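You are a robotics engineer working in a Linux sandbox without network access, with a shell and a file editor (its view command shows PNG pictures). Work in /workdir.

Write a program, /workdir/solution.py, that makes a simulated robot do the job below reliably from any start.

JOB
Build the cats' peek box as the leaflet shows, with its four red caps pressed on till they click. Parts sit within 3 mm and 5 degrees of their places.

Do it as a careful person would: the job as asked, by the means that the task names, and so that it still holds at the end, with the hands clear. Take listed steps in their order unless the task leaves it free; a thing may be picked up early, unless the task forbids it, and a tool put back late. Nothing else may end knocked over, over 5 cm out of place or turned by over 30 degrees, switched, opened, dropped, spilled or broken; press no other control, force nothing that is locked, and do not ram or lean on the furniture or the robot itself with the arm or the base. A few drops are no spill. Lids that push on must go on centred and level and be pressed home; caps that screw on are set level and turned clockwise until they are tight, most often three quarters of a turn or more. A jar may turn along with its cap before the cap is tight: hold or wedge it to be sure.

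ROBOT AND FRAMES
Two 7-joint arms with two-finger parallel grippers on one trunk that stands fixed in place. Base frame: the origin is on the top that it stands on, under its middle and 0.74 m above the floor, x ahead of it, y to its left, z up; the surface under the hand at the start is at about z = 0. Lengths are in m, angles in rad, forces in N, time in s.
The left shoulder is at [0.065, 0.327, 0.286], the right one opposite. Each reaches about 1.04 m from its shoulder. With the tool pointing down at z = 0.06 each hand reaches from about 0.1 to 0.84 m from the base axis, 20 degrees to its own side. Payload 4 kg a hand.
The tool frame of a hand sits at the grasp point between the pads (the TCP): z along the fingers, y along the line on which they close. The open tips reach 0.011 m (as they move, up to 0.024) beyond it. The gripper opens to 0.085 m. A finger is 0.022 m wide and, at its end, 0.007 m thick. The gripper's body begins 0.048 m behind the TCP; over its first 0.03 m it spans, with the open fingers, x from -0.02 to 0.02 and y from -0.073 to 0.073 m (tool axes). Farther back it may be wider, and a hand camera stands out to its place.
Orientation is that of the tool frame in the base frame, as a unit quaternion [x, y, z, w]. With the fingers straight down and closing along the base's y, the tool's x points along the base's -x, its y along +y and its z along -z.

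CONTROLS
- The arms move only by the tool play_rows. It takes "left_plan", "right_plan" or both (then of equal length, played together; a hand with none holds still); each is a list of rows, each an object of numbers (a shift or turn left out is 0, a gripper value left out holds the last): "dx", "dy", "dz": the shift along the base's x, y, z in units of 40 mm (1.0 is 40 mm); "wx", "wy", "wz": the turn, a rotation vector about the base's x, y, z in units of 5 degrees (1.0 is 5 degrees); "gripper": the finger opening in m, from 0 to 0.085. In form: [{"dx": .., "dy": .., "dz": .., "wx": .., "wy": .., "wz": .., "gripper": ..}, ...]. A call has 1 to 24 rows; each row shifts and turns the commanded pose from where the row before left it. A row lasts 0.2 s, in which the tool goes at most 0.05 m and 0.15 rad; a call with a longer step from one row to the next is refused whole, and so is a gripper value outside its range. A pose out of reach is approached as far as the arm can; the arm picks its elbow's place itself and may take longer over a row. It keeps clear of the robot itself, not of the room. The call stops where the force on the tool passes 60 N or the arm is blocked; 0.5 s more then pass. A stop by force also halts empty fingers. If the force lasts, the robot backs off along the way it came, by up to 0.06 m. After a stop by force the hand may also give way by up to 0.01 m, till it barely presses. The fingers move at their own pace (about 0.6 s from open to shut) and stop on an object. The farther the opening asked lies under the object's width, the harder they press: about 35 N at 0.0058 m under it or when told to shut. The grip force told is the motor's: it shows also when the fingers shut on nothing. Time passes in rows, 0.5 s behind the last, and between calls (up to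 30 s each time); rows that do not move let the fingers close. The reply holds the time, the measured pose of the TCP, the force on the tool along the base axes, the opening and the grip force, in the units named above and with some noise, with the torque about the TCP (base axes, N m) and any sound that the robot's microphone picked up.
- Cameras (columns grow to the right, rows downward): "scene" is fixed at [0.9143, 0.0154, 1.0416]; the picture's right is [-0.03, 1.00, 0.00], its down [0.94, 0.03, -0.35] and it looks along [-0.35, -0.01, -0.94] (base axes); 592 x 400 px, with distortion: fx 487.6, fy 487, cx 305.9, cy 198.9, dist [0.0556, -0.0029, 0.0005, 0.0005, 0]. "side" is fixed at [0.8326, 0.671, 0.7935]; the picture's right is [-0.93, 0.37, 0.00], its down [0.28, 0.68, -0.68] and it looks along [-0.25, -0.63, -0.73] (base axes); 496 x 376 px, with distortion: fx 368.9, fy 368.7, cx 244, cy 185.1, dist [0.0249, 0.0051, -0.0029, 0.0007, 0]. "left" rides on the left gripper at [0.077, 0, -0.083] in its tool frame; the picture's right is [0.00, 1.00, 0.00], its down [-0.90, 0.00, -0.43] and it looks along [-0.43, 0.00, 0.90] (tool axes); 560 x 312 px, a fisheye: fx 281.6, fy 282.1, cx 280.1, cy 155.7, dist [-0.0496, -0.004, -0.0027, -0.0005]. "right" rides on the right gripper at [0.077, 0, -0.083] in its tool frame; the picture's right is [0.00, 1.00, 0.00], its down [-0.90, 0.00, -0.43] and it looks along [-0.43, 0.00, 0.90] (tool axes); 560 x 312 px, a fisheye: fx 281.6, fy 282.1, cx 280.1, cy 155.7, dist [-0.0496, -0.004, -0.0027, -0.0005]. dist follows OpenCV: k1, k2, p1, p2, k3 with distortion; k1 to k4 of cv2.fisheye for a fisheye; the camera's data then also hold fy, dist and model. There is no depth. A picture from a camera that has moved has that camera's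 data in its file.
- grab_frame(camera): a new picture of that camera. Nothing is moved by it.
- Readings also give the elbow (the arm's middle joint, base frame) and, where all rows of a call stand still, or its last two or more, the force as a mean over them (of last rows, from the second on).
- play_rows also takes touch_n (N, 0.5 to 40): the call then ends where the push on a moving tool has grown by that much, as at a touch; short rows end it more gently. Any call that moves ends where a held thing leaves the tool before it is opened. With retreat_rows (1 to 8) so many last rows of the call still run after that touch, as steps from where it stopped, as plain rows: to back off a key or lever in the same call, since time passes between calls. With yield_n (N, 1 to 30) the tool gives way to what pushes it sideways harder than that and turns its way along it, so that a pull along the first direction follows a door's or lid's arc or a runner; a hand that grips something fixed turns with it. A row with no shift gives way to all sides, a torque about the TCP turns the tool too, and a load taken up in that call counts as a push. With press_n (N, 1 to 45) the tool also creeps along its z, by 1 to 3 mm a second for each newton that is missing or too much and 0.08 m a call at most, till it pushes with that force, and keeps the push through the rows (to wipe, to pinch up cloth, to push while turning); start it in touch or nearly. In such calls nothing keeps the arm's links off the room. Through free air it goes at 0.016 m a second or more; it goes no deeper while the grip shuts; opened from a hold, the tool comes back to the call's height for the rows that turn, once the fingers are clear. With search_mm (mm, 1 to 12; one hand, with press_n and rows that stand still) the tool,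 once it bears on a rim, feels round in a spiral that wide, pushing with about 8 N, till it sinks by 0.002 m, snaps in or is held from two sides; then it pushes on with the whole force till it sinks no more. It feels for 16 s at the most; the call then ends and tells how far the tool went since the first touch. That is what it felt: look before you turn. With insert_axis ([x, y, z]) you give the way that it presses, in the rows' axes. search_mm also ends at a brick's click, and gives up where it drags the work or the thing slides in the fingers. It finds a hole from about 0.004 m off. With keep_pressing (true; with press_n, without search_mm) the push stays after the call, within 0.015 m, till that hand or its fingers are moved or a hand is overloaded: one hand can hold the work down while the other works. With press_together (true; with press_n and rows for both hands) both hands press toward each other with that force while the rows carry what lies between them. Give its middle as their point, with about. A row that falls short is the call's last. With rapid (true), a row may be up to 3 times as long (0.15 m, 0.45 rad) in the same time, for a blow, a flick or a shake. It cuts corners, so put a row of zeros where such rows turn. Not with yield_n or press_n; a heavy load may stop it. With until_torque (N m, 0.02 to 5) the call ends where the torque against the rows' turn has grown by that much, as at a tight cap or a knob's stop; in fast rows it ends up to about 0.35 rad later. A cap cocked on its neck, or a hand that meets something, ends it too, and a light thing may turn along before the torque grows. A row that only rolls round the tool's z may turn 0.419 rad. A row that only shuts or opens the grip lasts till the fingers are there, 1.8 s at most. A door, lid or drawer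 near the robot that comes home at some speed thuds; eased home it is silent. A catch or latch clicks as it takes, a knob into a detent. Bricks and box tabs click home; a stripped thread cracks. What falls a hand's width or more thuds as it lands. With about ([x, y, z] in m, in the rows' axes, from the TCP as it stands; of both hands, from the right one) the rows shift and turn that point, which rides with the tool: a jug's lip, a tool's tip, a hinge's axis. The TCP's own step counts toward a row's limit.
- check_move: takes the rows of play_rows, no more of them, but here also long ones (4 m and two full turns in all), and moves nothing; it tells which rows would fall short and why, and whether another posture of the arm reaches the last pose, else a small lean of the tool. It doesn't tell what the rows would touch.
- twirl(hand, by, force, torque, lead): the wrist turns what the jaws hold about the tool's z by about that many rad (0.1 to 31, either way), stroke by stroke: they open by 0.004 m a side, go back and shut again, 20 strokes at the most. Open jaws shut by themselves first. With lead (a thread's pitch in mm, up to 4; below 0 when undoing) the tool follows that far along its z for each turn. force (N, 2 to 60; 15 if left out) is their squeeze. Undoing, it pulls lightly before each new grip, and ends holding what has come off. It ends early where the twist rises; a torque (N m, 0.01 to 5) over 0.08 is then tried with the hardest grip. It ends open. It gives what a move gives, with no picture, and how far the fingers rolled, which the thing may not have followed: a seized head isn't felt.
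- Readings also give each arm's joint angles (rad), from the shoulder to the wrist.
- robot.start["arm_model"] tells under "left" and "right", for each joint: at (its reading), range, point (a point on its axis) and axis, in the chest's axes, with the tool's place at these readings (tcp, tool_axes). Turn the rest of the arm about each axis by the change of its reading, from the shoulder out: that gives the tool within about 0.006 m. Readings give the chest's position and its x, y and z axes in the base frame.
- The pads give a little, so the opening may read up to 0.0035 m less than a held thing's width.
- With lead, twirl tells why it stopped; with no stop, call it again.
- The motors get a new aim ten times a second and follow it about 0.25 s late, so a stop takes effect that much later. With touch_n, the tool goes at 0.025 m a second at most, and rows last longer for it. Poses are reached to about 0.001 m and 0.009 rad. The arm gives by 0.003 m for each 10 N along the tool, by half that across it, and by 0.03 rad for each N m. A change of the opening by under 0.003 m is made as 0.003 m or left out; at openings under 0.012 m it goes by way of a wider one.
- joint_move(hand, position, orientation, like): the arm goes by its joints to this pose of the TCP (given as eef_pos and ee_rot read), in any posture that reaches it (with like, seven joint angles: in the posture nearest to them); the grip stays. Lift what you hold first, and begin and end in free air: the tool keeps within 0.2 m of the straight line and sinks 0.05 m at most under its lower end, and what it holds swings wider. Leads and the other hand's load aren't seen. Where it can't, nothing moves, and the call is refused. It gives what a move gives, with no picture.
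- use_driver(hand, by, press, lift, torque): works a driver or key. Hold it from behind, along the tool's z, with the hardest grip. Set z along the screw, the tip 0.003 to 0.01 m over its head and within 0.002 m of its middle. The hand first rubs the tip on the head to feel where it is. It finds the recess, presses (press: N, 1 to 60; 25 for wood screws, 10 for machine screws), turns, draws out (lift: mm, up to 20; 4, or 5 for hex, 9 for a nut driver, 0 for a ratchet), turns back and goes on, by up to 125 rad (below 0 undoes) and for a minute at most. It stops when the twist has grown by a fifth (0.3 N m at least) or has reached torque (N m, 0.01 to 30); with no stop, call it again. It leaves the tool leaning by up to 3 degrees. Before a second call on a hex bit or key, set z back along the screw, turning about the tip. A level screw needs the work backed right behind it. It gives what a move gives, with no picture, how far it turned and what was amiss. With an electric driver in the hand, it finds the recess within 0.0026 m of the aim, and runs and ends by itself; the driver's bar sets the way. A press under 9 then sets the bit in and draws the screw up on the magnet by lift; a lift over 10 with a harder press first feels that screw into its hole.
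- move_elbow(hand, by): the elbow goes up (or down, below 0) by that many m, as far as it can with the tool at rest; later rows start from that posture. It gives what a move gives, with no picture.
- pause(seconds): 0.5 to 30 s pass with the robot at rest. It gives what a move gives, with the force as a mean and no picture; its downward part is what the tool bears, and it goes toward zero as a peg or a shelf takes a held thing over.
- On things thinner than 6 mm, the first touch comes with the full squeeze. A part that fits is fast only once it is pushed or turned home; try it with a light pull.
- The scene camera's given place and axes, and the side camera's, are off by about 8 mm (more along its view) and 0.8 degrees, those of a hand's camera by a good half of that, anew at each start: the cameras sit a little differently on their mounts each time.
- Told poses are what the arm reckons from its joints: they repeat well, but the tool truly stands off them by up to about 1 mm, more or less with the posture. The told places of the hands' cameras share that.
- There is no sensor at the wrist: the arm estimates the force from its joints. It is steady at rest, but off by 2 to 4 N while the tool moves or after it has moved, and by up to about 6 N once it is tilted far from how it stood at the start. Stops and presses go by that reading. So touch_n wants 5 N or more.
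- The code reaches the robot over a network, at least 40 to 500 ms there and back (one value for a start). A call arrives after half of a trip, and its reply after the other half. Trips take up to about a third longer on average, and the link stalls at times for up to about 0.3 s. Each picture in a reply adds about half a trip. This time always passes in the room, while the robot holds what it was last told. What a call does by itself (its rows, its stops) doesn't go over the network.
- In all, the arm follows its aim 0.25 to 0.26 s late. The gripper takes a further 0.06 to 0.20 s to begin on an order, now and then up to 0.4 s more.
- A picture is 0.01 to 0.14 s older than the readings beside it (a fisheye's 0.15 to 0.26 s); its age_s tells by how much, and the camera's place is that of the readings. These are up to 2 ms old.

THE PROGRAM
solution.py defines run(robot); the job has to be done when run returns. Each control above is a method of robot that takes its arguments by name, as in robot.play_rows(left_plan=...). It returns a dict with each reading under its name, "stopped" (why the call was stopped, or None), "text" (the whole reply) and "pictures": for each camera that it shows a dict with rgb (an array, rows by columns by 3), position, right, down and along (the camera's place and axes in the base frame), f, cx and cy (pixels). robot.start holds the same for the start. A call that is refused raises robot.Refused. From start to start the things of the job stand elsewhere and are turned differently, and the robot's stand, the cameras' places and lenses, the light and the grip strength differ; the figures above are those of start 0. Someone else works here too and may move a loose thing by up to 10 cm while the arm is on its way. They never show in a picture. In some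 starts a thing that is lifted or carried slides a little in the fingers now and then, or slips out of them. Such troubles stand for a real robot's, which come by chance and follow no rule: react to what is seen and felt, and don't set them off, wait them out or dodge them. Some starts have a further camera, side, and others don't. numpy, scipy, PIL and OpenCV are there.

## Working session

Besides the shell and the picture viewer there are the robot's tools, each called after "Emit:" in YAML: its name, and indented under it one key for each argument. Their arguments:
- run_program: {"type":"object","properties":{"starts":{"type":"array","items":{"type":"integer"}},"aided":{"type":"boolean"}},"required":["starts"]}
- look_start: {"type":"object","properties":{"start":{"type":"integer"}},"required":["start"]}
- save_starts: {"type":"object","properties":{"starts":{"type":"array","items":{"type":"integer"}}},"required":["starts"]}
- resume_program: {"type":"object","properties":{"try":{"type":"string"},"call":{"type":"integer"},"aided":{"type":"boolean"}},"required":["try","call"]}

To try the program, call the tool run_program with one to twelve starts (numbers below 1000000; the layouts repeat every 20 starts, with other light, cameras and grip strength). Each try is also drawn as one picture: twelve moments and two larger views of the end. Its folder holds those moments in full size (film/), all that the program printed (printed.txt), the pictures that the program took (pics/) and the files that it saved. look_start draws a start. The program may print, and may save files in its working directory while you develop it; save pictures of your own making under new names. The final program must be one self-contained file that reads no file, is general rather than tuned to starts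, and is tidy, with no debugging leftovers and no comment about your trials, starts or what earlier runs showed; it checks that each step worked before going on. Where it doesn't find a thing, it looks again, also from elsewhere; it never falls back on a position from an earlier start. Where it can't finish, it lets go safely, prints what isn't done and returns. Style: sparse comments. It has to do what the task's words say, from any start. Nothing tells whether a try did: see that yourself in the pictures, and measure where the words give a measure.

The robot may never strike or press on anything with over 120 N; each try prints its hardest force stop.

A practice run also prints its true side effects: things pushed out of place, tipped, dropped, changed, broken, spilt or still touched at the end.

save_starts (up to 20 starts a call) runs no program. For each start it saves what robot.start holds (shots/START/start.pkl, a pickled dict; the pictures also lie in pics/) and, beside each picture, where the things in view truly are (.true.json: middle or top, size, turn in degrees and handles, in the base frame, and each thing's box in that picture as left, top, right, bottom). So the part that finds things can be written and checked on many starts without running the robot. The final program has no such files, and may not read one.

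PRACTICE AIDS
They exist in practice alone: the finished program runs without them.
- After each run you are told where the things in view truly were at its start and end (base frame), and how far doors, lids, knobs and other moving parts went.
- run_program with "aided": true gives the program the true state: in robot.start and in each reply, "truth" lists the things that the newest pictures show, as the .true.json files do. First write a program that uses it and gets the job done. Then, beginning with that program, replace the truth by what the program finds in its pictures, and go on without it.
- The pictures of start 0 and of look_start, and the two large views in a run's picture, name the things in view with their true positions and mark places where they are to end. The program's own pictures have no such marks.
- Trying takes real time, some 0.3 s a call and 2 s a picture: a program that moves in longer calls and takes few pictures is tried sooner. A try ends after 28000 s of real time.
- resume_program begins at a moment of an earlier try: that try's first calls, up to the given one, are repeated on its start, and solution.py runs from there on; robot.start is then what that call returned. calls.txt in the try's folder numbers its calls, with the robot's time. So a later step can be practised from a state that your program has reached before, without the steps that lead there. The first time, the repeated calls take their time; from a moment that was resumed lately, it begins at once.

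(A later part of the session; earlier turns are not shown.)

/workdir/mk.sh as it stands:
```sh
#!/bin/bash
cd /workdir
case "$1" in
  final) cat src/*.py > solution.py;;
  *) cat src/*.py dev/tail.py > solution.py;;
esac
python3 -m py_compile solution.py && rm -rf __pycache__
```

```bash
cd /workdir && cat src/c_vision.py; ./mk.sh final; (python -m pyflakes solution.py || true) 2>&1 | head; grep -nE "open\(|truth|pickle|imwrite|np\.save|np\.load|TODO|trial[s ]run|start [0-9]" solution.py
```

```text
# ---------------------------------------------------------------- model fitting

# Each colour is a line and a width in the plane of log(red / green) and log(green / blue).
COLOURS = {'blue': (-0.16, -0.17, -0.03, -0.01, 0.07), 'green': (-0.8, 0.1, -0.25, 0.14, 0.16),
           'red': (0.62, 0.08, 1.15, 0.2, 0.17), 'orange': (0.53, 0.38, 0.76, 1.1, 0.1),
           'yellow': (0.08, 0.62, 0.27, 1.5, 0.12), 'brown': (0.14, 0.2, 0.45, 0.7, 0.16),
           'pale': (0.05, 0.25, 0.24, 0.48, 0.09), 'white': (0.04, 0.06, 0.16, 0.26, 0.075)}
LATTICE = np.array(list(itertools.product((-1, 0, 1), repeat=3)))


class Thing:
    """A shape at a pose, given in the base frame or in its parent's (another thing, or a hand's name)."""

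    def __init__(self, shape, local, parent=None):
        self.shape, self.local, self.parent = shape, local, parent

    def frame(self, tools=None):
        if self.parent is None:
            return np.eye(4)
        return tools[self.parent] if isinstance(self.parent, str) else self.parent.at(tools)

    def at(self, tools=None):
        return self.frame(tools) @ self.local

    def centre(self, tools=None):
        return apply(self.at(tools), self.shape.middle[None])[0]

    def loosen(self, tools=None):
        self.parent, self.local = None, self.at(tools)
        return self

    def chain(self):
        return [self] + (self.parent.chain() if isinstance(self.parent, Thing) else [])


class Mount:
    """How a camera truly sits, from where it is said to, and its colour cast."""

    def __init__(self):
        self.local, self.cast = np.eye(4), np.zeros(2, np.float32)


class View:
    def __init__(self, picture, side=None, mount=None):
        self.side, self.mount, self.tools = side, mount or Mount(), {}
        self.robot_boxes = Boxes(np.zeros((0, 4, 4)), np.zeros((0, 3)))
        self.rgb = picture['rgb'].astype(np.float32)
        self.size = np.array(self.rgb.shape[1::-1])
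        axes = np.column_stack([picture[k] for k in ('right', 'down', 'along')])
        self.told = pose(picture['position'], rot(rotvec(axes)))
        self.focal = np.array([picture['f'], picture.get('fy', picture['f'])])
        self.centre = np.array([picture['cx'], picture['cy']])
        self.dist, self.fisheye = picture.get('dist', np.zeros(5)), picture.get('model') == 'fisheye'
        self.local, self.maps = np.eye(4), {}

    def eye(self, riding=False):
        """The camera's pose; the arm's own error does not count for what rides on the same hand."""
        return self.told @ self.mount.local @ (np.eye(4) if riding else self.local)

    def pixels(self, q):
        d = self.dist
        if self.fisheye:
            r = np.hypot(q[..., 0], q[..., 1]) + 1e-9
            t = np.minimum(np.arctan2(r, q[..., 2]), 1.5)
            t2 = t * t
            xy = q[..., :2] * (t * (1 + t2 * (d[0] + t2 * (d[1] + t2 * (d[2] + t2 * d[3])))) / r)[..., None]
        else:
            xy = np.clip(q[..., :2] / np.maximum(q[..., 2:], 0.01), -1.5, 1.5)
            r2 = (xy * xy).sum(-1, keepdims=True)
            tangent = np.array([d[3], d[2]])
            xy = xy * (1 + r2 * (d[0] + r2 * (d[1] + r2 * d[4])) + 2 * (xy @ tangent)[..., None]) + r2 * tangent
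        return xy * self.focal + self.centre

    def project(self, points):
        eye = self.eye()
        return self.pixels((points - eye[:3, 3]) @ eye[:3, :3])

    def shows(self, uv, margin=4):
        framed = ((uv > margin) & (uv < self.size - 1 - margin)).all(-1)
        return framed & (np.linalg.norm(uv - self.centre, axis=-1) < 276 - margin) if self.fisheye else framed

    def sample(self, image, uv):
        flat_uv = uv.reshape(-1, 2).astype(np.float32)
        padded = np.pad(flat_uv, ((0, -len(flat_uv) % 512), (0, 0))).reshape(-1, 512, 2)
        out = cv2.remap(image, padded, None, cv2.INTER_LINEAR, borderMode=cv2.BORDER_REPLICATE)
        return out.reshape(-1, *image.shape[2:])[:len(flat_uv)].reshape(*uv.shape[:-1], *image.shape[2:])

    def logs(self):
        return np.log(cv2.GaussianBlur(self.rgb, (0, 0), 0.8) + 12)

    def chroma(self, points):
        return -np.diff(self.sample(self.logs(), self.project(points)))

    def tint(self, colour):
        """How well each pixel's hue and saturation suit a colour."""
        logs, (a0, b0, a1, b1, width) = self.logs(), COLOURS[colour]
        a, b = np.moveaxis(-np.diff(logs) - self.mount.cast - np.float32([a0, b0]), -1, 0)
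        t = np.clip((a * (a1 - a0) + b * (b1 - b0)) / ((a1 - a0) ** 2 + (b1 - b0) ** 2), 0, 1)
        suits = 1 / (1 + (((a - t * (a1 - a0)) ** 2 + (b - t * (b1 - b0)) ** 2) / width ** 2) ** 2)
        if colour == 'brown':
            # Posts have much the hue of the table: only their many edges set them apart.
            slope = np.hypot(cv2.Scharr(logs[..., 1], -1, 1, 0), cv2.Scharr(logs[..., 1], -1, 0, 1)) / 16
            suits *= np.minimum(cv2.GaussianBlur(np.minimum(slope, 0.25), (0, 0), 5) / 0.09, 1)
        return suits

    def open_sight(self):
        """The pixels that the robot's own hands do not cover."""
        if 'open' not in self.maps:
            mask = self.shows(np.dstack(np.meshgrid(*map(np.arange, self.size))), 2).astype(np.uint8)
            for points in apply(self.robot_boxes.poses, LATTICE * self.robot_boxes.half[:, None]):
                points = points[(points - self.told[:3, 3]) @ self.told[:3, 2] > 0.01]
                if len(points) > 3:
                    cv2.fillConvexPoly(mask, cv2.convexHull(self.project(points).astype(np.int32)), 0)
            self.maps['open'] = mask > 0
        return self.maps['open']

    def sees(self, point):
        return self.open_sight()[self.cells(self.project(point))]

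    def cells(self, uv):
        u, v = (np.clip(uv[..., i] + 0.5, 0, self.size[i] - 1).astype(np.intp) for i in (0, 1))
        return v, u

    def edge_map(self, blur):
        """For eight directions, how much more edge runs that way at a pixel than around it."""
        if blur not in self.maps:
            smooth = cv2.GaussianBlur(self.rgb, (0, 0), 0.7)
            gx, gy = (cv2.Scharr(smooth, -1, *d) / (16 * (smooth.mean(2, keepdims=True) + 40))
                      for d in ((1, 0), (0, 1)))
            c, s = (cv2.GaussianBlur(t.sum(2), (0, 0), 0.7) for t in (gy * gy - gx * gx, -2 * gx * gy))
            power = np.hypot(c, s) + 1e-9
            layers = []
            for angle in np.arange(8) * math.pi / 4:
                edge = power / (power + 0.008) * np.maximum((c * math.cos(angle) + s * math.sin(angle)) / power, 0) ** 2
                layers.append(cv2.GaussianBlur(edge, (0, 0), blur) - 0.7 * cv2.blur(edge, (31, 31)))
            self.maps[blur] = (np.dstack(layers) * 120).astype(np.int8)
        return self.maps[blur]

    def steps_across(self, uv, normal, reach):
        """Offsets and strengths of the colour steps on each short line across an expected edge."""
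        at = np.arange(-reach - 1.5, reach + 1.6, 0.5)
        along = normal[:, ::-1] * (1, -1)
        grid = (uv[:, None, None] + at[:, None, None] * normal[:, None, None]
                + np.array([-1.5, -0.5, 0.5, 1.5])[:, None] * along[:, None, None])
        profile = ndimage.gaussian_filter1d(self.sample(self.rgb, grid).mean(2), 1.0, axis=1, mode='nearest')
        slope = np.linalg.norm(profile[:, 3:-1] - profile[:, 1:-3], axis=-1)
        before, here, after = slope[:, :-2], slope[:, 1:-1], slope[:, 2:]
        peak = (here > before) & (here >= after)
        where = at[3:-3] + 0.25 * (before - after) / np.minimum(before - 2 * here + after, -1e-6)
        contrast = here / (profile[:, 3:-3].mean(-1) + 40)
        return np.where(peak, where, 0), np.where(peak, contrast, 0)


class Sighting:
    """The edge points of one thing that one view can see."""

    def __init__(self, view, thing, others):
        self.view, self.thing = view, thing
        self.riding = thing.chain()[-1].parent == view.side
        eye, T = view.eye(self.riding), thing.at(view.tools)
        points, along = thing.shape.edges(apply(inv(T), eye[None, :3, 3])[0])
        self.points, self.along = points, along
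        uv, _, _, length = self.image()
        keep = view.shows(uv) & (length > 0.2)
        if keep.any():
            world = apply(T, points[keep])
            keep[keep] = ~(others.hides(eye[:3, 3], world, 0.6 * MM) | view.robot_boxes.hides(eye[:3, 3], world, 0))
        self.points, self.along = points[keep], along[keep]
        self.share = np.minimum(1, length[keep] * thing.shape.step / MM / 4)

    def image(self):
        T = inv(self.view.eye(self.riding)) @ self.thing.at(self.view.tools)
        q = apply(T, self.points)
        uv = self.view.pixels(q)
        ahead = self.view.pixels(q + self.along @ T[:3, :3].T * 0.01 * MM) - uv
        return uv, unit(ahead)[:, ::-1] * (1, -1), q, np.linalg.norm(ahead, axis=1) * 100

    def match(self, spread):
        """Offset of the likeliest picture edge from each model point, and the trust in it."""
        uv, normal, q, _ = self.image()
        where, contrast = self.view.steps_across(uv, normal, math.ceil(2.5 * spread))
        odds = np.minimum(contrast / 0.04, 5) ** 2 * np.exp(-0.5 * (where / spread) ** 2)
        best = odds.argmax(1)[:, None]
        trust = np.take_along_axis(odds, best, 1)[:, 0] / (odds.sum(1) + 1)
        return np.take_along_axis(where, best, 1)[:, 0], trust, uv, normal, q

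    def support(self):
        gap, trust = self.match(1.0)[:2]
        return (trust * np.exp(-0.5 * (gap / 0.9) ** 2)) @ self.share, self.share.sum()

    def equations(self, spread):
        gap, trust, uv, normal, q = self.match(spread)
        view, eye = self.view, self.view.eye(self.riding)
        slope = np.einsum('nkj,nj->nk', view.pixels(q[:, None] + np.eye(3) * 1e-5) - uv[:, None], normal) * 1e5
        by_eye = -np.c_[slope, np.cross(q, slope)]
        blocks = {view.mount: by_eye} if self.riding else {view.mount: by_eye, view: by_eye}
        for link in self.thing.chain():
            to_parent = inv(link.frame(view.tools)) @ eye
            push = slope @ to_parent[:3, :3].T
            blocks[link] = np.c_[push, np.cross(apply(to_parent, q) - link.local[:3, 3], push)]
        return blocks, gap, trust * self.share / (1 + (gap / (0.6 * spread)) ** 2)


def sightings(views, things, scene):
    found = []
    for view in views:
        others = Boxes.join(t.shape.screen.at(t.at(view.tools)) for t in {*scene, *things})
        found += [Sighting(view, thing, others) for thing in things]
    return [s for s in found if len(s.points) > 3]


def sigma(x, y, z, rx, ry, rz):
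    """Spreads of a pose, from mm and degrees."""
    return np.r_[np.array([x, y, z]) * MM, np.radians([rx, ry, rz])]


def fit(views, things, free, scene=(), spreads=(3, 2.2, 1.6, 1.2, 1, 0.8, 0.8)):
    """Lays the things' edges on the pictures by moving all that free names, within the spreads it gives."""
    slots = {key: slice(6 * i, 6 * i + 6) for i, key in enumerate(free)}
    before = {key: key.local.copy() if isinstance(key, Thing) else np.eye(4) for key in free}
    prior = np.concatenate([free[key] for key in free]) ** -2.0
    for i, spread in enumerate(spreads):
        if i % 3 == 0:
            seen = sightings(views, things, scene)
        H = np.diag(prior)
        g = prior * np.concatenate([offset(before[key], key.local) for key in free])
        for s in seen:
            blocks, gap, weight = s.equations(spread)
            keys = [key for key in blocks if key in slots]
            if keys:
                index = np.concatenate([np.r_[slots[key]] for key in keys])
                J = np.hstack([blocks[key] for key in keys])
                weighted = J.T * weight * 1.5
                H[np.ix_(index, index)] += weighted @ J
                g[index] += weighted @ gap
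        move = np.linalg.solve(H, g)
        for key in free:
            key.local = nudged(key.local, move[slots[key]])


def support(views, thing, scene=()):
    """The share of a thing's edges in view that the pictures bear out, and how many are in view."""
    total = sum((np.array(s.support()) for s in sightings(views, [thing], scene)), np.zeros(2))
    return total[0] / (total[1] + 5), total[1]


def pooled_support(views, things, scene):
    total = sum((np.array(s.support()) for s in sightings(views, things, scene)), np.zeros(2))
    return total[0] / (total[1] + 5)
python3.13: No module named pyflakes
```

```bash
cd /workdir && ./mk.sh final && cp solution.py final_v1.py && md5sum solution.py && tail -8 solution.py
```

```text
193eea45969ef38ab7a47fab60ddf574  solution.py

def run(robot):
    job = Job(robot)
    try:
        job.build()
    except Exception as error:
        print('Stopped:', repr(error))
    job.leave()
```

Emit:
run_program:
  starts: [380,381,382,383,384,385,386,387,388,389]
  aided: false

```text
start 380: the program ran to its end; ended at 1360 s after 850 calls; force stops 0; side effects: none; picture: runs/045_start380/film.png
truly, at the start (base frame, m): corner post middle [0.635, -0.305, 0.053], turned -180.0 degrees; corner post middle [0.635, -0.239, 0.053], turned 90.0 degrees; corner post middle [0.612, -0.367, 0.042], turned -70.0 degrees; corner post middle [0.635, -0.107, 0.053], turned -180.0 degrees; long wall middle [0.455, 0.355, 0.038], turned 90.0 degrees; short wall middle [0.555, 0.355, 0.039], turned 90.0 degrees; long wall middle [0.405, 0.355, 0.038], turned 90.0 degrees; short wall middle [0.505, 0.355, 0.039], turned 90.0 degrees; long divider middle [0.655, 0.355, 0.04], turned 90.0 degrees; short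 divider middle [0.605, 0.355, 0.041], turned 90.0 degrees; peek box lid middle [0.465, -0.205, 0.033], turned 90.0 degrees; post cap middle [0.648, -0.01, 0.02], turned 90.0 degrees; post cap middle [0.648, 0.05, 0.02], turned 90.0 degrees; post cap middle [0.648, 0.11, 0.02], turned 90.0 degrees; post cap middle [0.648, 0.17, 0.02], turned 90.0 degrees; peek box floor middle [0.5, 0.08, 0.018], turned 90.0 degrees
truly, at the end (base frame, m): corner post middle [0.434, -0.016, 0.057], turned 1.0 degrees; corner post middle [0.568, 0.178, 0.057], turned -180.0 degrees; corner post middle [0.434, 0.178, 0.057], turned -90.0 degrees; corner post middle [0.568, -0.016, 0.057], turned 90.0 degrees; long wall middle [0.434, 0.081, 0.054], turned 90.0 degrees; short wall middle [0.501, -0.016, 0.055], turned -180.0 degrees; long wall middle [0.568, 0.081, 0.054], turned 90.0 degrees; short wall middle [0.501, 0.178, 0.055], turned -180.0 degrees; long divider middle [0.5, 0.081, 0.052], turned 90.0 degrees; short divider middle [0.501, 0.081, 0.053], turned 0.0 degrees; peek box lid middle [0.5, 0.081, 0.099], turned -90.0 degrees; post cap middle [0.568, -0.016, 0.1], turned 73.0 degrees; post cap middle [0.568, 0.178, 0.1], turned -11.0 degrees; post cap middle [0.434, 0.178, 0.1], turned -17.0 degrees; post cap middle [0.434, -0.016, 0.1], turned -119.0 degrees; tea towel middle [0.75, -0.701, 0.142], its own corners [[0.917, -0.815, 0.14], [0.915, -0.811, 0.142], [0.909, -0.812, 0.143], [0.904, -0.812, 0.146]], 27% lying open
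Setback: a part of the box looks out of place
Setback: the box has come apart
The peek box is built.

start 381: the program ran to its end; ended at 1402 s after 801 calls; force stops 0; side effects: none; picture: runs/045_start381/film.png
truly, at the start (base frame, m): corner post middle [0.628, -0.369, 0.042], turned 157.0 degrees; corner post middle [0.595, -0.404, 0.013], turned -159.0 degrees; corner post middle [0.524, -0.404, 0.013], turned 165.0 degrees; corner post middle [0.635, -0.107, 0.053], turned -180.0 degrees; long wall middle [0.455, 0.355, 0.038], turned 90.0 degrees; short wall middle [0.555, 0.355, 0.039], turned 90.0 degrees; long wall middle [0.405, 0.355, 0.038], turned 90.0 degrees; short wall middle [0.505, 0.355, 0.039], turned 90.0 degrees; long divider middle [0.655, 0.355, 0.04], turned 90.0 degrees; short divider middle [0.605, 0.355, 0.041], turned 90.0 degrees; peek box lid middle [0.465, -0.205, 0.033], turned 90.0 degrees; post cap middle [0.648, -0.01, 0.02], turned 90.0 degrees; post cap middle [0.686, -0.125, 0.02], turned 55.0 degrees; post cap middle [0.648, 0.11, 0.02], turned 90.0 degrees; post cap middle [0.691, 0.082, 0.02], turned 68.0 degrees; peek box floor middle [0.5, 0.08, 0.018], turned 90.0 degrees
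truly, at the end (base frame, m): corner post middle [0.434, -0.016, 0.057], turned 0.0 degrees; corner post middle [0.434, 0.178, 0.057], turned -90.0 degrees; corner post middle [0.568, 0.178, 0.057], turned 180.0 degrees; corner post middle [0.568, -0.017, 0.057], turned 90.0 degrees; long wall middle [0.568, 0.081, 0.054], turned -90.0 degrees; short wall middle [0.501, 0.178, 0.055], turned 0.0 degrees; long wall middle [0.434, 0.081, 0.054], turned 90.0 degrees; short wall middle [0.501, -0.016, 0.055], turned 0.0 degrees; long divider middle [0.501, 0.081, 0.052], turned 90.0 degrees; short divider middle [0.501, 0.08, 0.053], turned 0.0 degrees; peek box lid middle [0.501, 0.081, 0.099], turned -90.0 degrees; post cap middle [0.568, -0.017, 0.1], turned -147.0 degrees; post cap middle [0.434, -0.016, 0.1], turned -13.0 degrees; post cap middle [0.434, 0.178, 0.1], turned -179.0 degrees; post cap middle [0.568, 0.178, 0.1], turned -158.0 degrees; tea towel middle [0.75, -0.701, 0.142], its own corners [[0.917, -0.815, 0.14], [0.915, -0.811, 0.142], [0.909, -0.812, 0.143], [0.904, -0.812, 0.146]], 27% lying open
The peek box is built.

start 382: the program ran to its end; ended at 1375 s after 758 calls; force stops 0; side effects: none; picture: runs/045_start382/film.png
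truly, at the start (base frame, m): corner post middle [0.635, -0.305, 0.053], turned -180.0 degrees; corner post middle [0.635, -0.239, 0.053], turned 90.0 degrees; corner post middle [0.635, -0.173, 0.053], turned 0.0 degrees; corner post middle [0.635, -0.107, 0.053], turned -180.0 degrees; long wall middle [0.455, 0.355, 0.038], turned 90.0 degrees; short wall middle [0.555, 0.355, 0.039], turned 90.0 degrees; long wall middle [0.405, 0.355, 0.038], turned 90.0 degrees; short wall middle [0.505, 0.355, 0.039], turned 90.0 degrees; long divider middle [0.655, 0.355, 0.04], turned 90.0 degrees; short divider middle [0.605, 0.355, 0.041], turned 90.0 degrees; peek box lid middle [0.465, -0.205, 0.033], turned 90.0 degrees; post cap middle [0.711, -0.124, 0.015], turned -93.0 degrees; post cap middle [0.648, 0.05, 0.02], turned 90.0 degrees; post cap middle [0.648, 0.11, 0.02], turned 90.0 degrees; post cap middle [0.712, 0.343, 0.014], turned 132.0 degrees; peek box floor middle [0.5, 0.08, 0.018], turned 90.0 degrees
truly, at the end (base frame, m): corner post middle [0.434, 0.178, 0.057], turned -90.0 degrees; corner post middle [0.568, 0.178, 0.057], turned -180.0 degrees; corner post middle [0.434, -0.016, 0.057], turned 0.0 degrees; corner post middle [0.568, -0.017, 0.057], turned 88.0 degrees; long wall middle [0.433, 0.081, 0.054], turned -90.0 degrees; short wall middle [0.501, 0.178, 0.055], turned -180.0 degrees; long wall middle [0.568, 0.081, 0.054], turned -90.0 degrees; short wall middle [0.501, -0.016, 0.055], turned 0.0 degrees; long divider middle [0.501, 0.081, 0.052], turned 90.0 degrees; short divider middle [0.501, 0.081, 0.053], turned -180.0 degrees; peek box lid middle [0.5, 0.081, 0.099], turned 90.0 degrees; post cap middle [0.434, -0.016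, 0.1], turned -173.0 degrees; post cap middle [0.434, 0.178, 0.1], turned 108.0 degrees; post cap middle [0.568, 0.178, 0.1], turned 17.0 degrees; post cap middle [0.568, -0.017, 0.1], turned 36.0 degrees; tea towel middle [0.75, -0.701, 0.142], its own corners [[0.917, -0.815, 0.14], [0.915, -0.811, 0.142], [0.909, -0.812, 0.143], [0.904, -0.812, 0.146]], 27% lying open
The peek box is built.

start 383: the program ran to its end; ended at 1464 s after 801 calls; force stops 0; side effects: none; picture: runs/045_start383/film.png
truly, at the start (base frame, m): corner post middle [0.613, -0.47, 0.042], turned 134.0 degrees; corner post middle [0.679, -0.439, 0.052], turned -148.0 degrees; corner post middle [0.635, -0.273, 0.053], turned 0.0 degrees; corner post middle [0.677, -0.22, 0.052], turned 134.0 degrees; long wall middle [0.455, 0.255, 0.038], turned 90.0 degrees; short wall middle [0.555, 0.255, 0.039], turned 90.0 degrees; long wall middle [0.405, 0.255, 0.038], turned 90.0 degrees; short wall middle [0.505, 0.255, 0.039], turned 90.0 degrees; long divider middle [0.655, 0.255, 0.04], turned 90.0 degrees; short divider middle [0.605, 0.255, 0.041], turned 90.0 degrees; peek box lid middle [0.465, -0.305, 0.033], turned 90.0 degrees; post cap middle [0.648, -0.11, 0.02], turned 90.0 degrees; post cap middle [0.713, -0.028, 0.014], turned 26.0 degrees; post cap middle [0.526, 0.124, 0.02], turned -84.0 degrees; post cap middle [0.648, 0.07, 0.02], turned 90.0 degrees; peek box leaflet middle [0.228, 0.07, 0.133], turned 91.0 degrees
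truly, at the end (base frame, m): corner post middle [0.434, -0.117, 0.057], turned -1.0 degrees; corner post middle [0.568, 0.077, 0.057], turned -180.0 degrees; corner post middle [0.568, -0.117, 0.057], turned 90.0 degrees; corner post middle [0.433, 0.077, 0.057], turned -89.0 degrees; long wall middle [0.434, -0.02, 0.054], turned -90.0 degrees; short wall middle [0.501, 0.077, 0.055], turned -180.0 degrees; long wall middle [0.567, -0.02, 0.054], turned 90.0 degrees; short wall middle [0.5, -0.117, 0.055], turned 0.0 degrees; long divider middle [0.5, -0.02, 0.052], turned -90.0 degrees; short divider middle [0.5, -0.02, 0.053], turned -180.0 degrees; peek box lid middle [0.5, -0.02, 0.099], turned 90.0 degrees; post cap middle [0.434, -0.117, 0.1], turned 83.0 degrees; post cap middle [0.568, -0.117, 0.1], turned -48.0 degrees; post cap middle [0.433, 0.077, 0.1], turned -85.0 degrees; post cap middle [0.568, 0.077, 0.1], turned -31.0 degrees
Setback: lost a long divider
The peek box is built.

start 384: the program ran to its end; ended at 1752 s after 1036 calls; force stops 0; side effects: none; picture: runs/045_start384/film.png
truly, at the start (base frame, m): corner post middle [0.543, -0.404, 0.013], turned 161.0 degrees; corner post middle [0.635, -0.239, 0.053], turned 90.0 degrees; corner post middle [0.635, -0.173, 0.053], turned 0.0 degrees; corner post middle [0.635, -0.107, 0.053], turned 180.0 degrees; long wall middle [0.455, 0.355, 0.038], turned 90.0 degrees; short wall middle [0.555, 0.355, 0.039], turned 90.0 degrees; long wall middle [0.405, 0.355, 0.038], turned 90.0 degrees; short wall middle [0.505, 0.355, 0.039], turned 90.0 degrees; long divider middle [0.655, 0.355, 0.04], turned 90.0 degrees; short divider middle [0.605, 0.355,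 0.041], turned 90.0 degrees; peek box lid middle [0.465, -0.205, 0.033], turned 90.0 degrees; post cap middle [0.648, -0.01, 0.02], turned 90.0 degrees; post cap middle [0.633, 0.072, 0.02], turned -89.0 degrees; post cap middle [0.648, 0.11, 0.02], turned 90.0 degrees; post cap middle [0.648, 0.17, 0.02], turned 90.0 degrees; peek box leaflet middle [0.238, 0.021, 0.133], turned 87.0 degrees
truly, at the end (base frame, m): corner post middle [0.568, 0.177, 0.057], turned 179.0 degrees; corner post middle [0.567, -0.017, 0.057], turned 90.0 degrees; corner post middle [0.434, -0.017, 0.057], turned 0.0 degrees; corner post middle [0.433, 0.177, 0.057], turned -90.0 degrees; long wall middle [0.433, 0.081, 0.054], turned -90.0 degrees; short wall middle [0.501, -0.016, 0.055], turned 180.0 degrees; long wall middle [0.567, 0.081, 0.054], turned 90.0 degrees; short wall middle [0.501, 0.178, 0.055], turned 0.0 degrees; long divider middle [0.5, 0.081, 0.052], turned -90.0 degrees; short divider middle [0.5, 0.08, 0.053], turned 0.0 degrees; peek box lid middle [0.5, 0.081, 0.099], turned -90.0 degrees; post cap middle [0.434, -0.017, 0.1], turned 176.0 degrees; post cap middle [0.567, -0.017, 0.1], turned 175.0 degrees; post cap middle [0.433, 0.177, 0.1], turned 150.0 degrees; post cap middle [0.568, 0.177, 0.1], turned 170.0 degrees; tea towel middle [0.75, -0.702, 0.142], its own corners [[0.917, -0.815, 0.14], [0.915, -0.811, 0.142], [0.908, -0.812, 0.143], [0.904, -0.812, 0.146]], 27% lying open
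Setback: a part of the box looks out of place
Setback: the box has come apart
Setback: the short divider has to be laid down and taken anew
Setback: the cap is not where it was
Setback: lost a cap
The peek box is built.

start 385: the program ran to its end; ended at 1437 s after 743 calls; force stops 0; side effects: none; picture: runs/045_start385/film.png
truly, at the start (base frame, m): corner post middle [0.572, -0.519, 0.013], turned 164.0 degrees; corner post middle [0.635, -0.339, 0.053], turned 90.0 degrees; corner post middle [0.635, -0.273, 0.053], turned 0.0 degrees; corner post middle [0.593, -0.221, 0.052], turned -97.0 degrees; long wall middle [0.455, 0.255, 0.038], turned 90.0 degrees; short wall middle [0.555, 0.255, 0.039], turned 90.0 degrees; long wall middle [0.405, 0.255, 0.038], turned 90.0 degrees; short wall middle [0.505, 0.255, 0.039], turned 90.0 degrees; long divider middle [0.655, 0.255, 0.04], turned 90.0 degrees; short divider middle [0.605, 0.255, 0.041], turned 90.0 degrees; peek box lid middle [0.465, -0.305, 0.033], turned 90.0 degrees; post cap middle [0.648, -0.11, 0.02], turned 90.0 degrees; post cap middle [0.502, 0.147, 0.02], turned -112.0 degrees; post cap middle [0.648, 0.01, 0.02], turned 90.0 degrees; post cap middle [0.648, 0.07, 0.02], turned 90.0 degrees; peek box floor middle [0.5, -0.02, 0.018], turned 90.0 degrees
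truly, at the end (base frame, m): corner post middle [0.567, 0.077, 0.057], turned -180.0 degrees; corner post middle [0.433, 0.077, 0.057], turned -91.0 degrees; corner post middle [0.434, -0.117, 0.057], turned -1.0 degrees; corner post middle [0.568, -0.117, 0.057], turned 90.0 degrees; long wall middle [0.434, -0.02, 0.054], turned -90.0 degrees; short wall middle [0.501, -0.117, 0.055], turned 0.0 degrees; long wall middle [0.568, -0.02, 0.054], turned 90.0 degrees; short wall middle [0.501, 0.077, 0.055], turned 0.0 degrees; long divider middle [0.5, -0.02, 0.052], turned 90.0 degrees; short divider middle [0.5, -0.02, 0.053], turned -180.0 degrees; peek box lid middle [0.5, -0.02, 0.099], turned -90.0 degrees; post cap middle [0.568, -0.117, 0.1], turned 105.0 degrees; post cap middle [0.567, 0.077, 0.1], turned 160.0 degrees; post cap middle [0.433, 0.077, 0.1], turned 170.0 degrees; post cap middle [0.434, -0.117, 0.1], turned 6.0 degrees
The peek box is built.

start 386: the program ran to its end; ended at 1636 s after 867 calls; force stops 0; side effects: none; picture: runs/045_start386/film.png
truly, at the start (base frame, m): corner post middle [0.582, -0.325, 0.042], turned -102.0 degrees; corner post middle [0.693, -0.374, 0.013], turned -174.0 degrees; corner post middle [0.645, -0.37, 0.013], turned -172.0 degrees; corner post middle [0.635, -0.057, 0.053], turned 180.0 degrees; long wall middle [0.455, 0.405, 0.038], turned 90.0 degrees; short wall middle [0.555, 0.405, 0.039], turned 90.0 degrees; long wall middle [0.405, 0.405, 0.038], turned 90.0 degrees; short wall middle [0.505, 0.405, 0.039], turned 90.0 degrees; long divider middle [0.655, 0.405, 0.04], turned 90.0 degrees; short divider middle [0.605, 0.405, 0.041], turned 90.0 degrees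; peek box lid middle [0.465, -0.155, 0.033], turned 90.0 degrees; post cap middle [0.648, 0.04, 0.02], turned 90.0 degrees; post cap middle [0.693, 0.138, 0.02], turned -175.0 degrees; post cap middle [0.648, 0.16, 0.02], turned 90.0 degrees; post cap middle [0.713, 0.177, 0.014], turned 2.0 degrees; peek box leaflet middle [0.207, 0.052, 0.133], turned 95.0 degrees
truly, at the end (base frame, m): corner post middle [0.433, 0.032, 0.057], turned 0.0 degrees; corner post middle [0.433, 0.226, 0.057], turned -90.0 degrees; corner post middle [0.567, 0.227, 0.057], turned -180.0 degrees; corner post middle [0.568, 0.032, 0.057], turned 90.0 degrees; long wall middle [0.433, 0.129, 0.054], turned -90.0 degrees; short wall middle [0.501, 0.033, 0.055], turned 0.0 degrees; long wall middle [0.567, 0.129, 0.054], turned 90.0 degrees; short wall middle [0.5, 0.227, 0.055], turned 0.0 degrees; long divider middle [0.5, 0.129, 0.052], turned -90.0 degrees; short divider middle [0.5, 0.129, 0.053], turned 0.0 degrees; peek box lid middle [0.5, 0.13, 0.099], turned 90.0 degrees; post cap middle [0.433, 0.226, 0.1], turned -175.0 degrees; post cap middle [0.568, 0.032, 0.1], turned 61.0 degrees; post cap middle [0.433, 0.032, 0.1], turned 6.0 degrees; post cap middle [0.567, 0.227, 0.1], turned 41.0 degrees; tea towel middle [0.75, -0.652, 0.142], its own corners [[0.917, -0.766, 0.14], [0.915, -0.761, 0.142], [0.908, -0.762, 0.143], [0.904, -0.762, 0.146]], 27% lying open
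Setback: the right hand fell short of its goal
The peek box is built.

start 387: the program ran to its end; ended at 2666 s after 1326 calls; force stops 0; side effects: none; picture: runs/045_start387/film.png
truly, at the start (base frame, m): corner post middle [0.635, -0.405, 0.053], turned -180.0 degrees; corner post middle [0.655, -0.465, 0.042], turned -95.0 degrees; corner post middle [0.635, -0.273, 0.053], turned 0.0 degrees; corner post middle [0.635, -0.207, 0.053], turned -180.0 degrees; long wall middle [0.455, 0.255, 0.038], turned 90.0 degrees; short wall middle [0.555, 0.255, 0.039], turned 90.0 degrees; long wall middle [0.405, 0.255, 0.038], turned 90.0 degrees; short wall middle [0.505, 0.255, 0.039], turned 90.0 degrees; long divider middle [0.655, 0.255, 0.04], turned 90.0 degrees; short divider middle [0.605, 0.255, 0.041], turned 90.0 degrees; peek box lid middle [0.465, -0.305, 0.033], turned 90.0 degrees; post cap middle [0.648, -0.11, 0.02], turned 90.0 degrees; post cap middle [0.681, -0.023, 0.02], turned -179.0 degrees; post cap middle [0.587, -0.23, 0.02], turned 115.0 degrees; post cap middle [0.648, 0.07, 0.02], turned 90.0 degrees; peek box floor middle [0.5, -0.02, 0.018], turned 90.0 degrees
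truly, at the end (base frame, m): corner post middle [0.566, -0.116, 0.057], turned 90.0 degrees; corner post middle [0.432, -0.115, 0.057], turned 0.0 degrees; corner post middle [0.567, 0.078, 0.057], turned 180.0 degrees; corner post middle [0.434, 0.079, 0.057], turned -90.0 degrees; long wall middle [0.567, -0.019, 0.054], turned 90.0 degrees; short wall middle [0.5, 0.079, 0.055], turned 0.0 degrees; long wall middle [0.433, -0.018, 0.054], turned -91.0 degrees; short wall middle [0.5, -0.115, 0.055], turned 180.0 degrees; long divider middle [0.5, -0.018, 0.052], turned -90.0 degrees; short divider middle [0.5, -0.018, 0.053], turned 180.0 degrees; peek box lid middle [0.5, -0.018, 0.099], turned -90.0 degrees; post cap middle [0.566, -0.116, 0.1], turned 111.0 degrees; post cap middle [0.567, 0.078, 0.1], turned -121.0 degrees; post cap middle [0.432, -0.115, 0.1], turned 128.0 degrees; post cap middle [0.434, 0.079, 0.1], turned 93.0 degrees
Setback: a part of the box looks out of place
Setback: the long wall has to be laid down and taken anew
Setback: lost a post
Setback: the post has to be laid down and taken anew
Setback: lost a post
The peek box is built.

start 388: the program ran to its end; ended at 1839 s after 909 calls; force stops 0; side effects: none; picture: runs/045_start388/film.png
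truly, at the start (base frame, m): corner post middle [0.568, -0.406, 0.013], turned -16.0 degrees; corner post middle [0.628, -0.371, 0.042], turned 86.0 degrees; corner post middle [0.635, -0.173, 0.053], turned 0.0 degrees; corner post middle [0.635, -0.107, 0.053], turned 180.0 degrees; long wall middle [0.455, 0.355, 0.038], turned 90.0 degrees; short wall middle [0.555, 0.355, 0.039], turned 90.0 degrees; long wall middle [0.405, 0.355, 0.038], turned 90.0 degrees; short wall middle [0.505, 0.355, 0.039], turned 90.0 degrees; long divider middle [0.655, 0.355, 0.04], turned 90.0 degrees; short divider middle [0.605, 0.355, 0.041], turned 90.0 degrees; peek box lid middle [0.465, -0.205, 0.033], turned 90.0 degrees; post cap middle [0.49, 0.264, 0.02], turned -93.0 degrees; post cap middle [0.648, 0.05, 0.02], turned 90.0 degrees; post cap middle [0.648, 0.11, 0.02], turned 90.0 degrees; post cap middle [0.648, 0.17, 0.02], turned 90.0 degrees; peek box leaflet middle [0.203, 0.008, 0.133], turned 85.0 degrees
truly, at the end (base frame, m): corner post middle [0.568, 0.176, 0.057], turned 180.0 degrees; corner post middle [0.568, -0.018, 0.057], turned 90.0 degrees; corner post middle [0.434, -0.018, 0.057], turned -1.0 degrees; corner post middle [0.434, 0.176, 0.057], turned -90.0 degrees; long wall middle [0.568, 0.08, 0.054], turned -90.0 degrees; short wall middle [0.502, 0.176, 0.055], turned -180.0 degrees; long wall middle [0.435, 0.079, 0.054], turned 90.0 degrees; short wall middle [0.501, -0.018, 0.055], turned -180.0 degrees; long divider middle [0.501, 0.079, 0.052], turned -90.0 degrees; short divider middle [0.501, 0.079, 0.053], turned -180.0 degrees; peek box lid middle [0.501, 0.08, 0.099], turned -90.0 degrees; post cap middle [0.434, -0.018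, 0.1], turned -68.0 degrees; post cap middle [0.568, 0.176, 0.1], turned 88.0 degrees; post cap middle [0.434, 0.176, 0.1], turned 74.0 degrees; post cap middle [0.568, -0.018, 0.1], turned 71.0 degrees; tea towel middle [0.75, -0.702, 0.142], its own corners [[0.917, -0.815, 0.14], [0.915, -0.811, 0.142], [0.908, -0.812, 0.143], [0.904, -0.812, 0.146]], 27% lying open
Setback: the post is not where it was
Setback: lost a post
Setback: the post is held the wrong way round
The peek box is built.

start 389: the program ran to its end; ended at 1598 s after 870 calls; force stops 0; side effects: none; picture: runs/045_start389/film.png
truly, at the start (base frame, m): corner post middle [0.635, -0.405, 0.053], turned 180.0 degrees; corner post middle [0.616, -0.467, 0.042], turned 11.0 degrees; corner post middle [0.561, -0.473, 0.042], turned -44.0 degrees; corner post middle [0.635, -0.207, 0.053], turned 180.0 degrees; long wall middle [0.455, 0.255, 0.038], turned 90.0 degrees; short wall middle [0.555, 0.255, 0.039], turned 90.0 degrees; long wall middle [0.405, 0.255, 0.038], turned 90.0 degrees; short wall middle [0.505, 0.255, 0.039], turned 90.0 degrees; long divider middle [0.655, 0.255, 0.04], turned 90.0 degrees; short divider middle [0.605, 0.255, 0.041], turned 90.0 degrees; peek box lid middle [0.465, -0.305, 0.033], turned 90.0 degrees; post cap middle [0.648, -0.11, 0.02], turned 90.0 degrees; post cap middle [0.626, -0.031, 0.02], turned 6.0 degrees; post cap middle [0.733, 0.213, 0.01], turned -157.0 degrees; post cap middle [0.712, 0.185, 0.014], turned 142.0 degrees; peek box floor middle [0.5, -0.02, 0.018], turned 90.0 degrees
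truly, at the end (base frame, m): corner post middle [0.567, 0.081, 0.057], turned 179.0 degrees; corner post middle [0.565, -0.113, 0.057], turned 88.0 degrees; corner post middle [0.431, -0.112, 0.057], turned 0.0 degrees; corner post middle [0.433, 0.083, 0.057], turned -90.0 degrees; long wall middle [0.566, -0.016, 0.054], turned -91.0 degrees; short wall middle [0.498, -0.112, 0.055], turned -1.0 degrees; long wall middle [0.432, -0.015, 0.054], turned 89.0 degrees; short wall middle [0.5, 0.082, 0.055], turned -1.0 degrees; long divider middle [0.499, -0.015, 0.052], turned 90.0 degrees; short divider middle [0.499, -0.015, 0.053], turned 180.0 degrees; peek box lid middle [0.499, -0.015, 0.099], turned 89.0 degrees; post cap middle [0.565, -0.113, 0.1], turned 108.0 degrees; post cap middle [0.433, 0.083, 0.1], turned 85.0 degrees; post cap middle [0.431, -0.112, 0.1], turned 122.0 degrees; post cap middle [0.567, 0.081, 0.1], turned 44.0 degrees
Setback: lost a short wall
Setback: lost a lid
The peek box is built.
```

```bash
cd /workdir && md5sum solution.py final_v1.py && ls runs/045_start387 && for d in runs/045*; do echo "== $d"; cut -c1-250 $d/printed.txt | grep -v "^truly"; done; head -5 runs/045_start387/calls.txt | cut -c1-300; grep -ciE "thud|leant|crack" runs/045*/calls.txt; ls runs/045_start387/pics | wc -l
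```

```text
193eea45969ef38ab7a47fab60ddf574  solution.py
193eea45969ef38ab7a47fab60ddf574  final_v1.py
calls.txt
film
film.png
pics
printed.txt
solution.py
== runs/045_start380
Setback: a part of the box looks out of place
Setback: the box has come apart
The peek box is built.
== runs/045_start381
The peek box is built.
== runs/045_start382
The peek box is built.
== runs/045_start383
Setback: lost a long divider
The peek box is built.
== runs/045_start384
Setback: a part of the box looks out of place
Setback: the box has come apart
Setback: the short divider has to be laid down and taken anew
Setback: the cap is not where it was
Setback: lost a cap
The peek box is built.
== runs/045_start385
The peek box is built.
== runs/045_start386
Setback: the right hand fell short of its goal
The peek box is built.
== runs/045_start387
Setback: a part of the box looks out of place
Setback: the long wall has to be laid down and taken anew
Setback: lost a post
Setback: the post has to be laid down and taken anew
Setback: lost a post
The peek box is built.
== runs/045_start388
Setback: the post is not where it was
Setback: lost a post
Setback: the post is held the wrong way round
The peek box is built.
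== runs/045_start389
Setback: lost a short wall
Setback: lost a lid
The peek box is built.
1 1.1 s play_rows
2 3.3 s joint_move
3 4.3 s play_rows
4 6.7 s joint_move
5 7.0 s grab_frame
runs/045_start380/calls.txt:0
runs/045_start381/calls.txt:0
runs/045_start382/calls.txt:0
runs/045_start383/calls.txt:0
runs/045_start384/calls.txt:0
runs/045_start385/calls.txt:0
runs/045_start386/calls.txt:0
runs/045_start387/calls.txt:0
runs/045_start388/calls.txt:0
runs/045_start389/calls.txt:0
828
```

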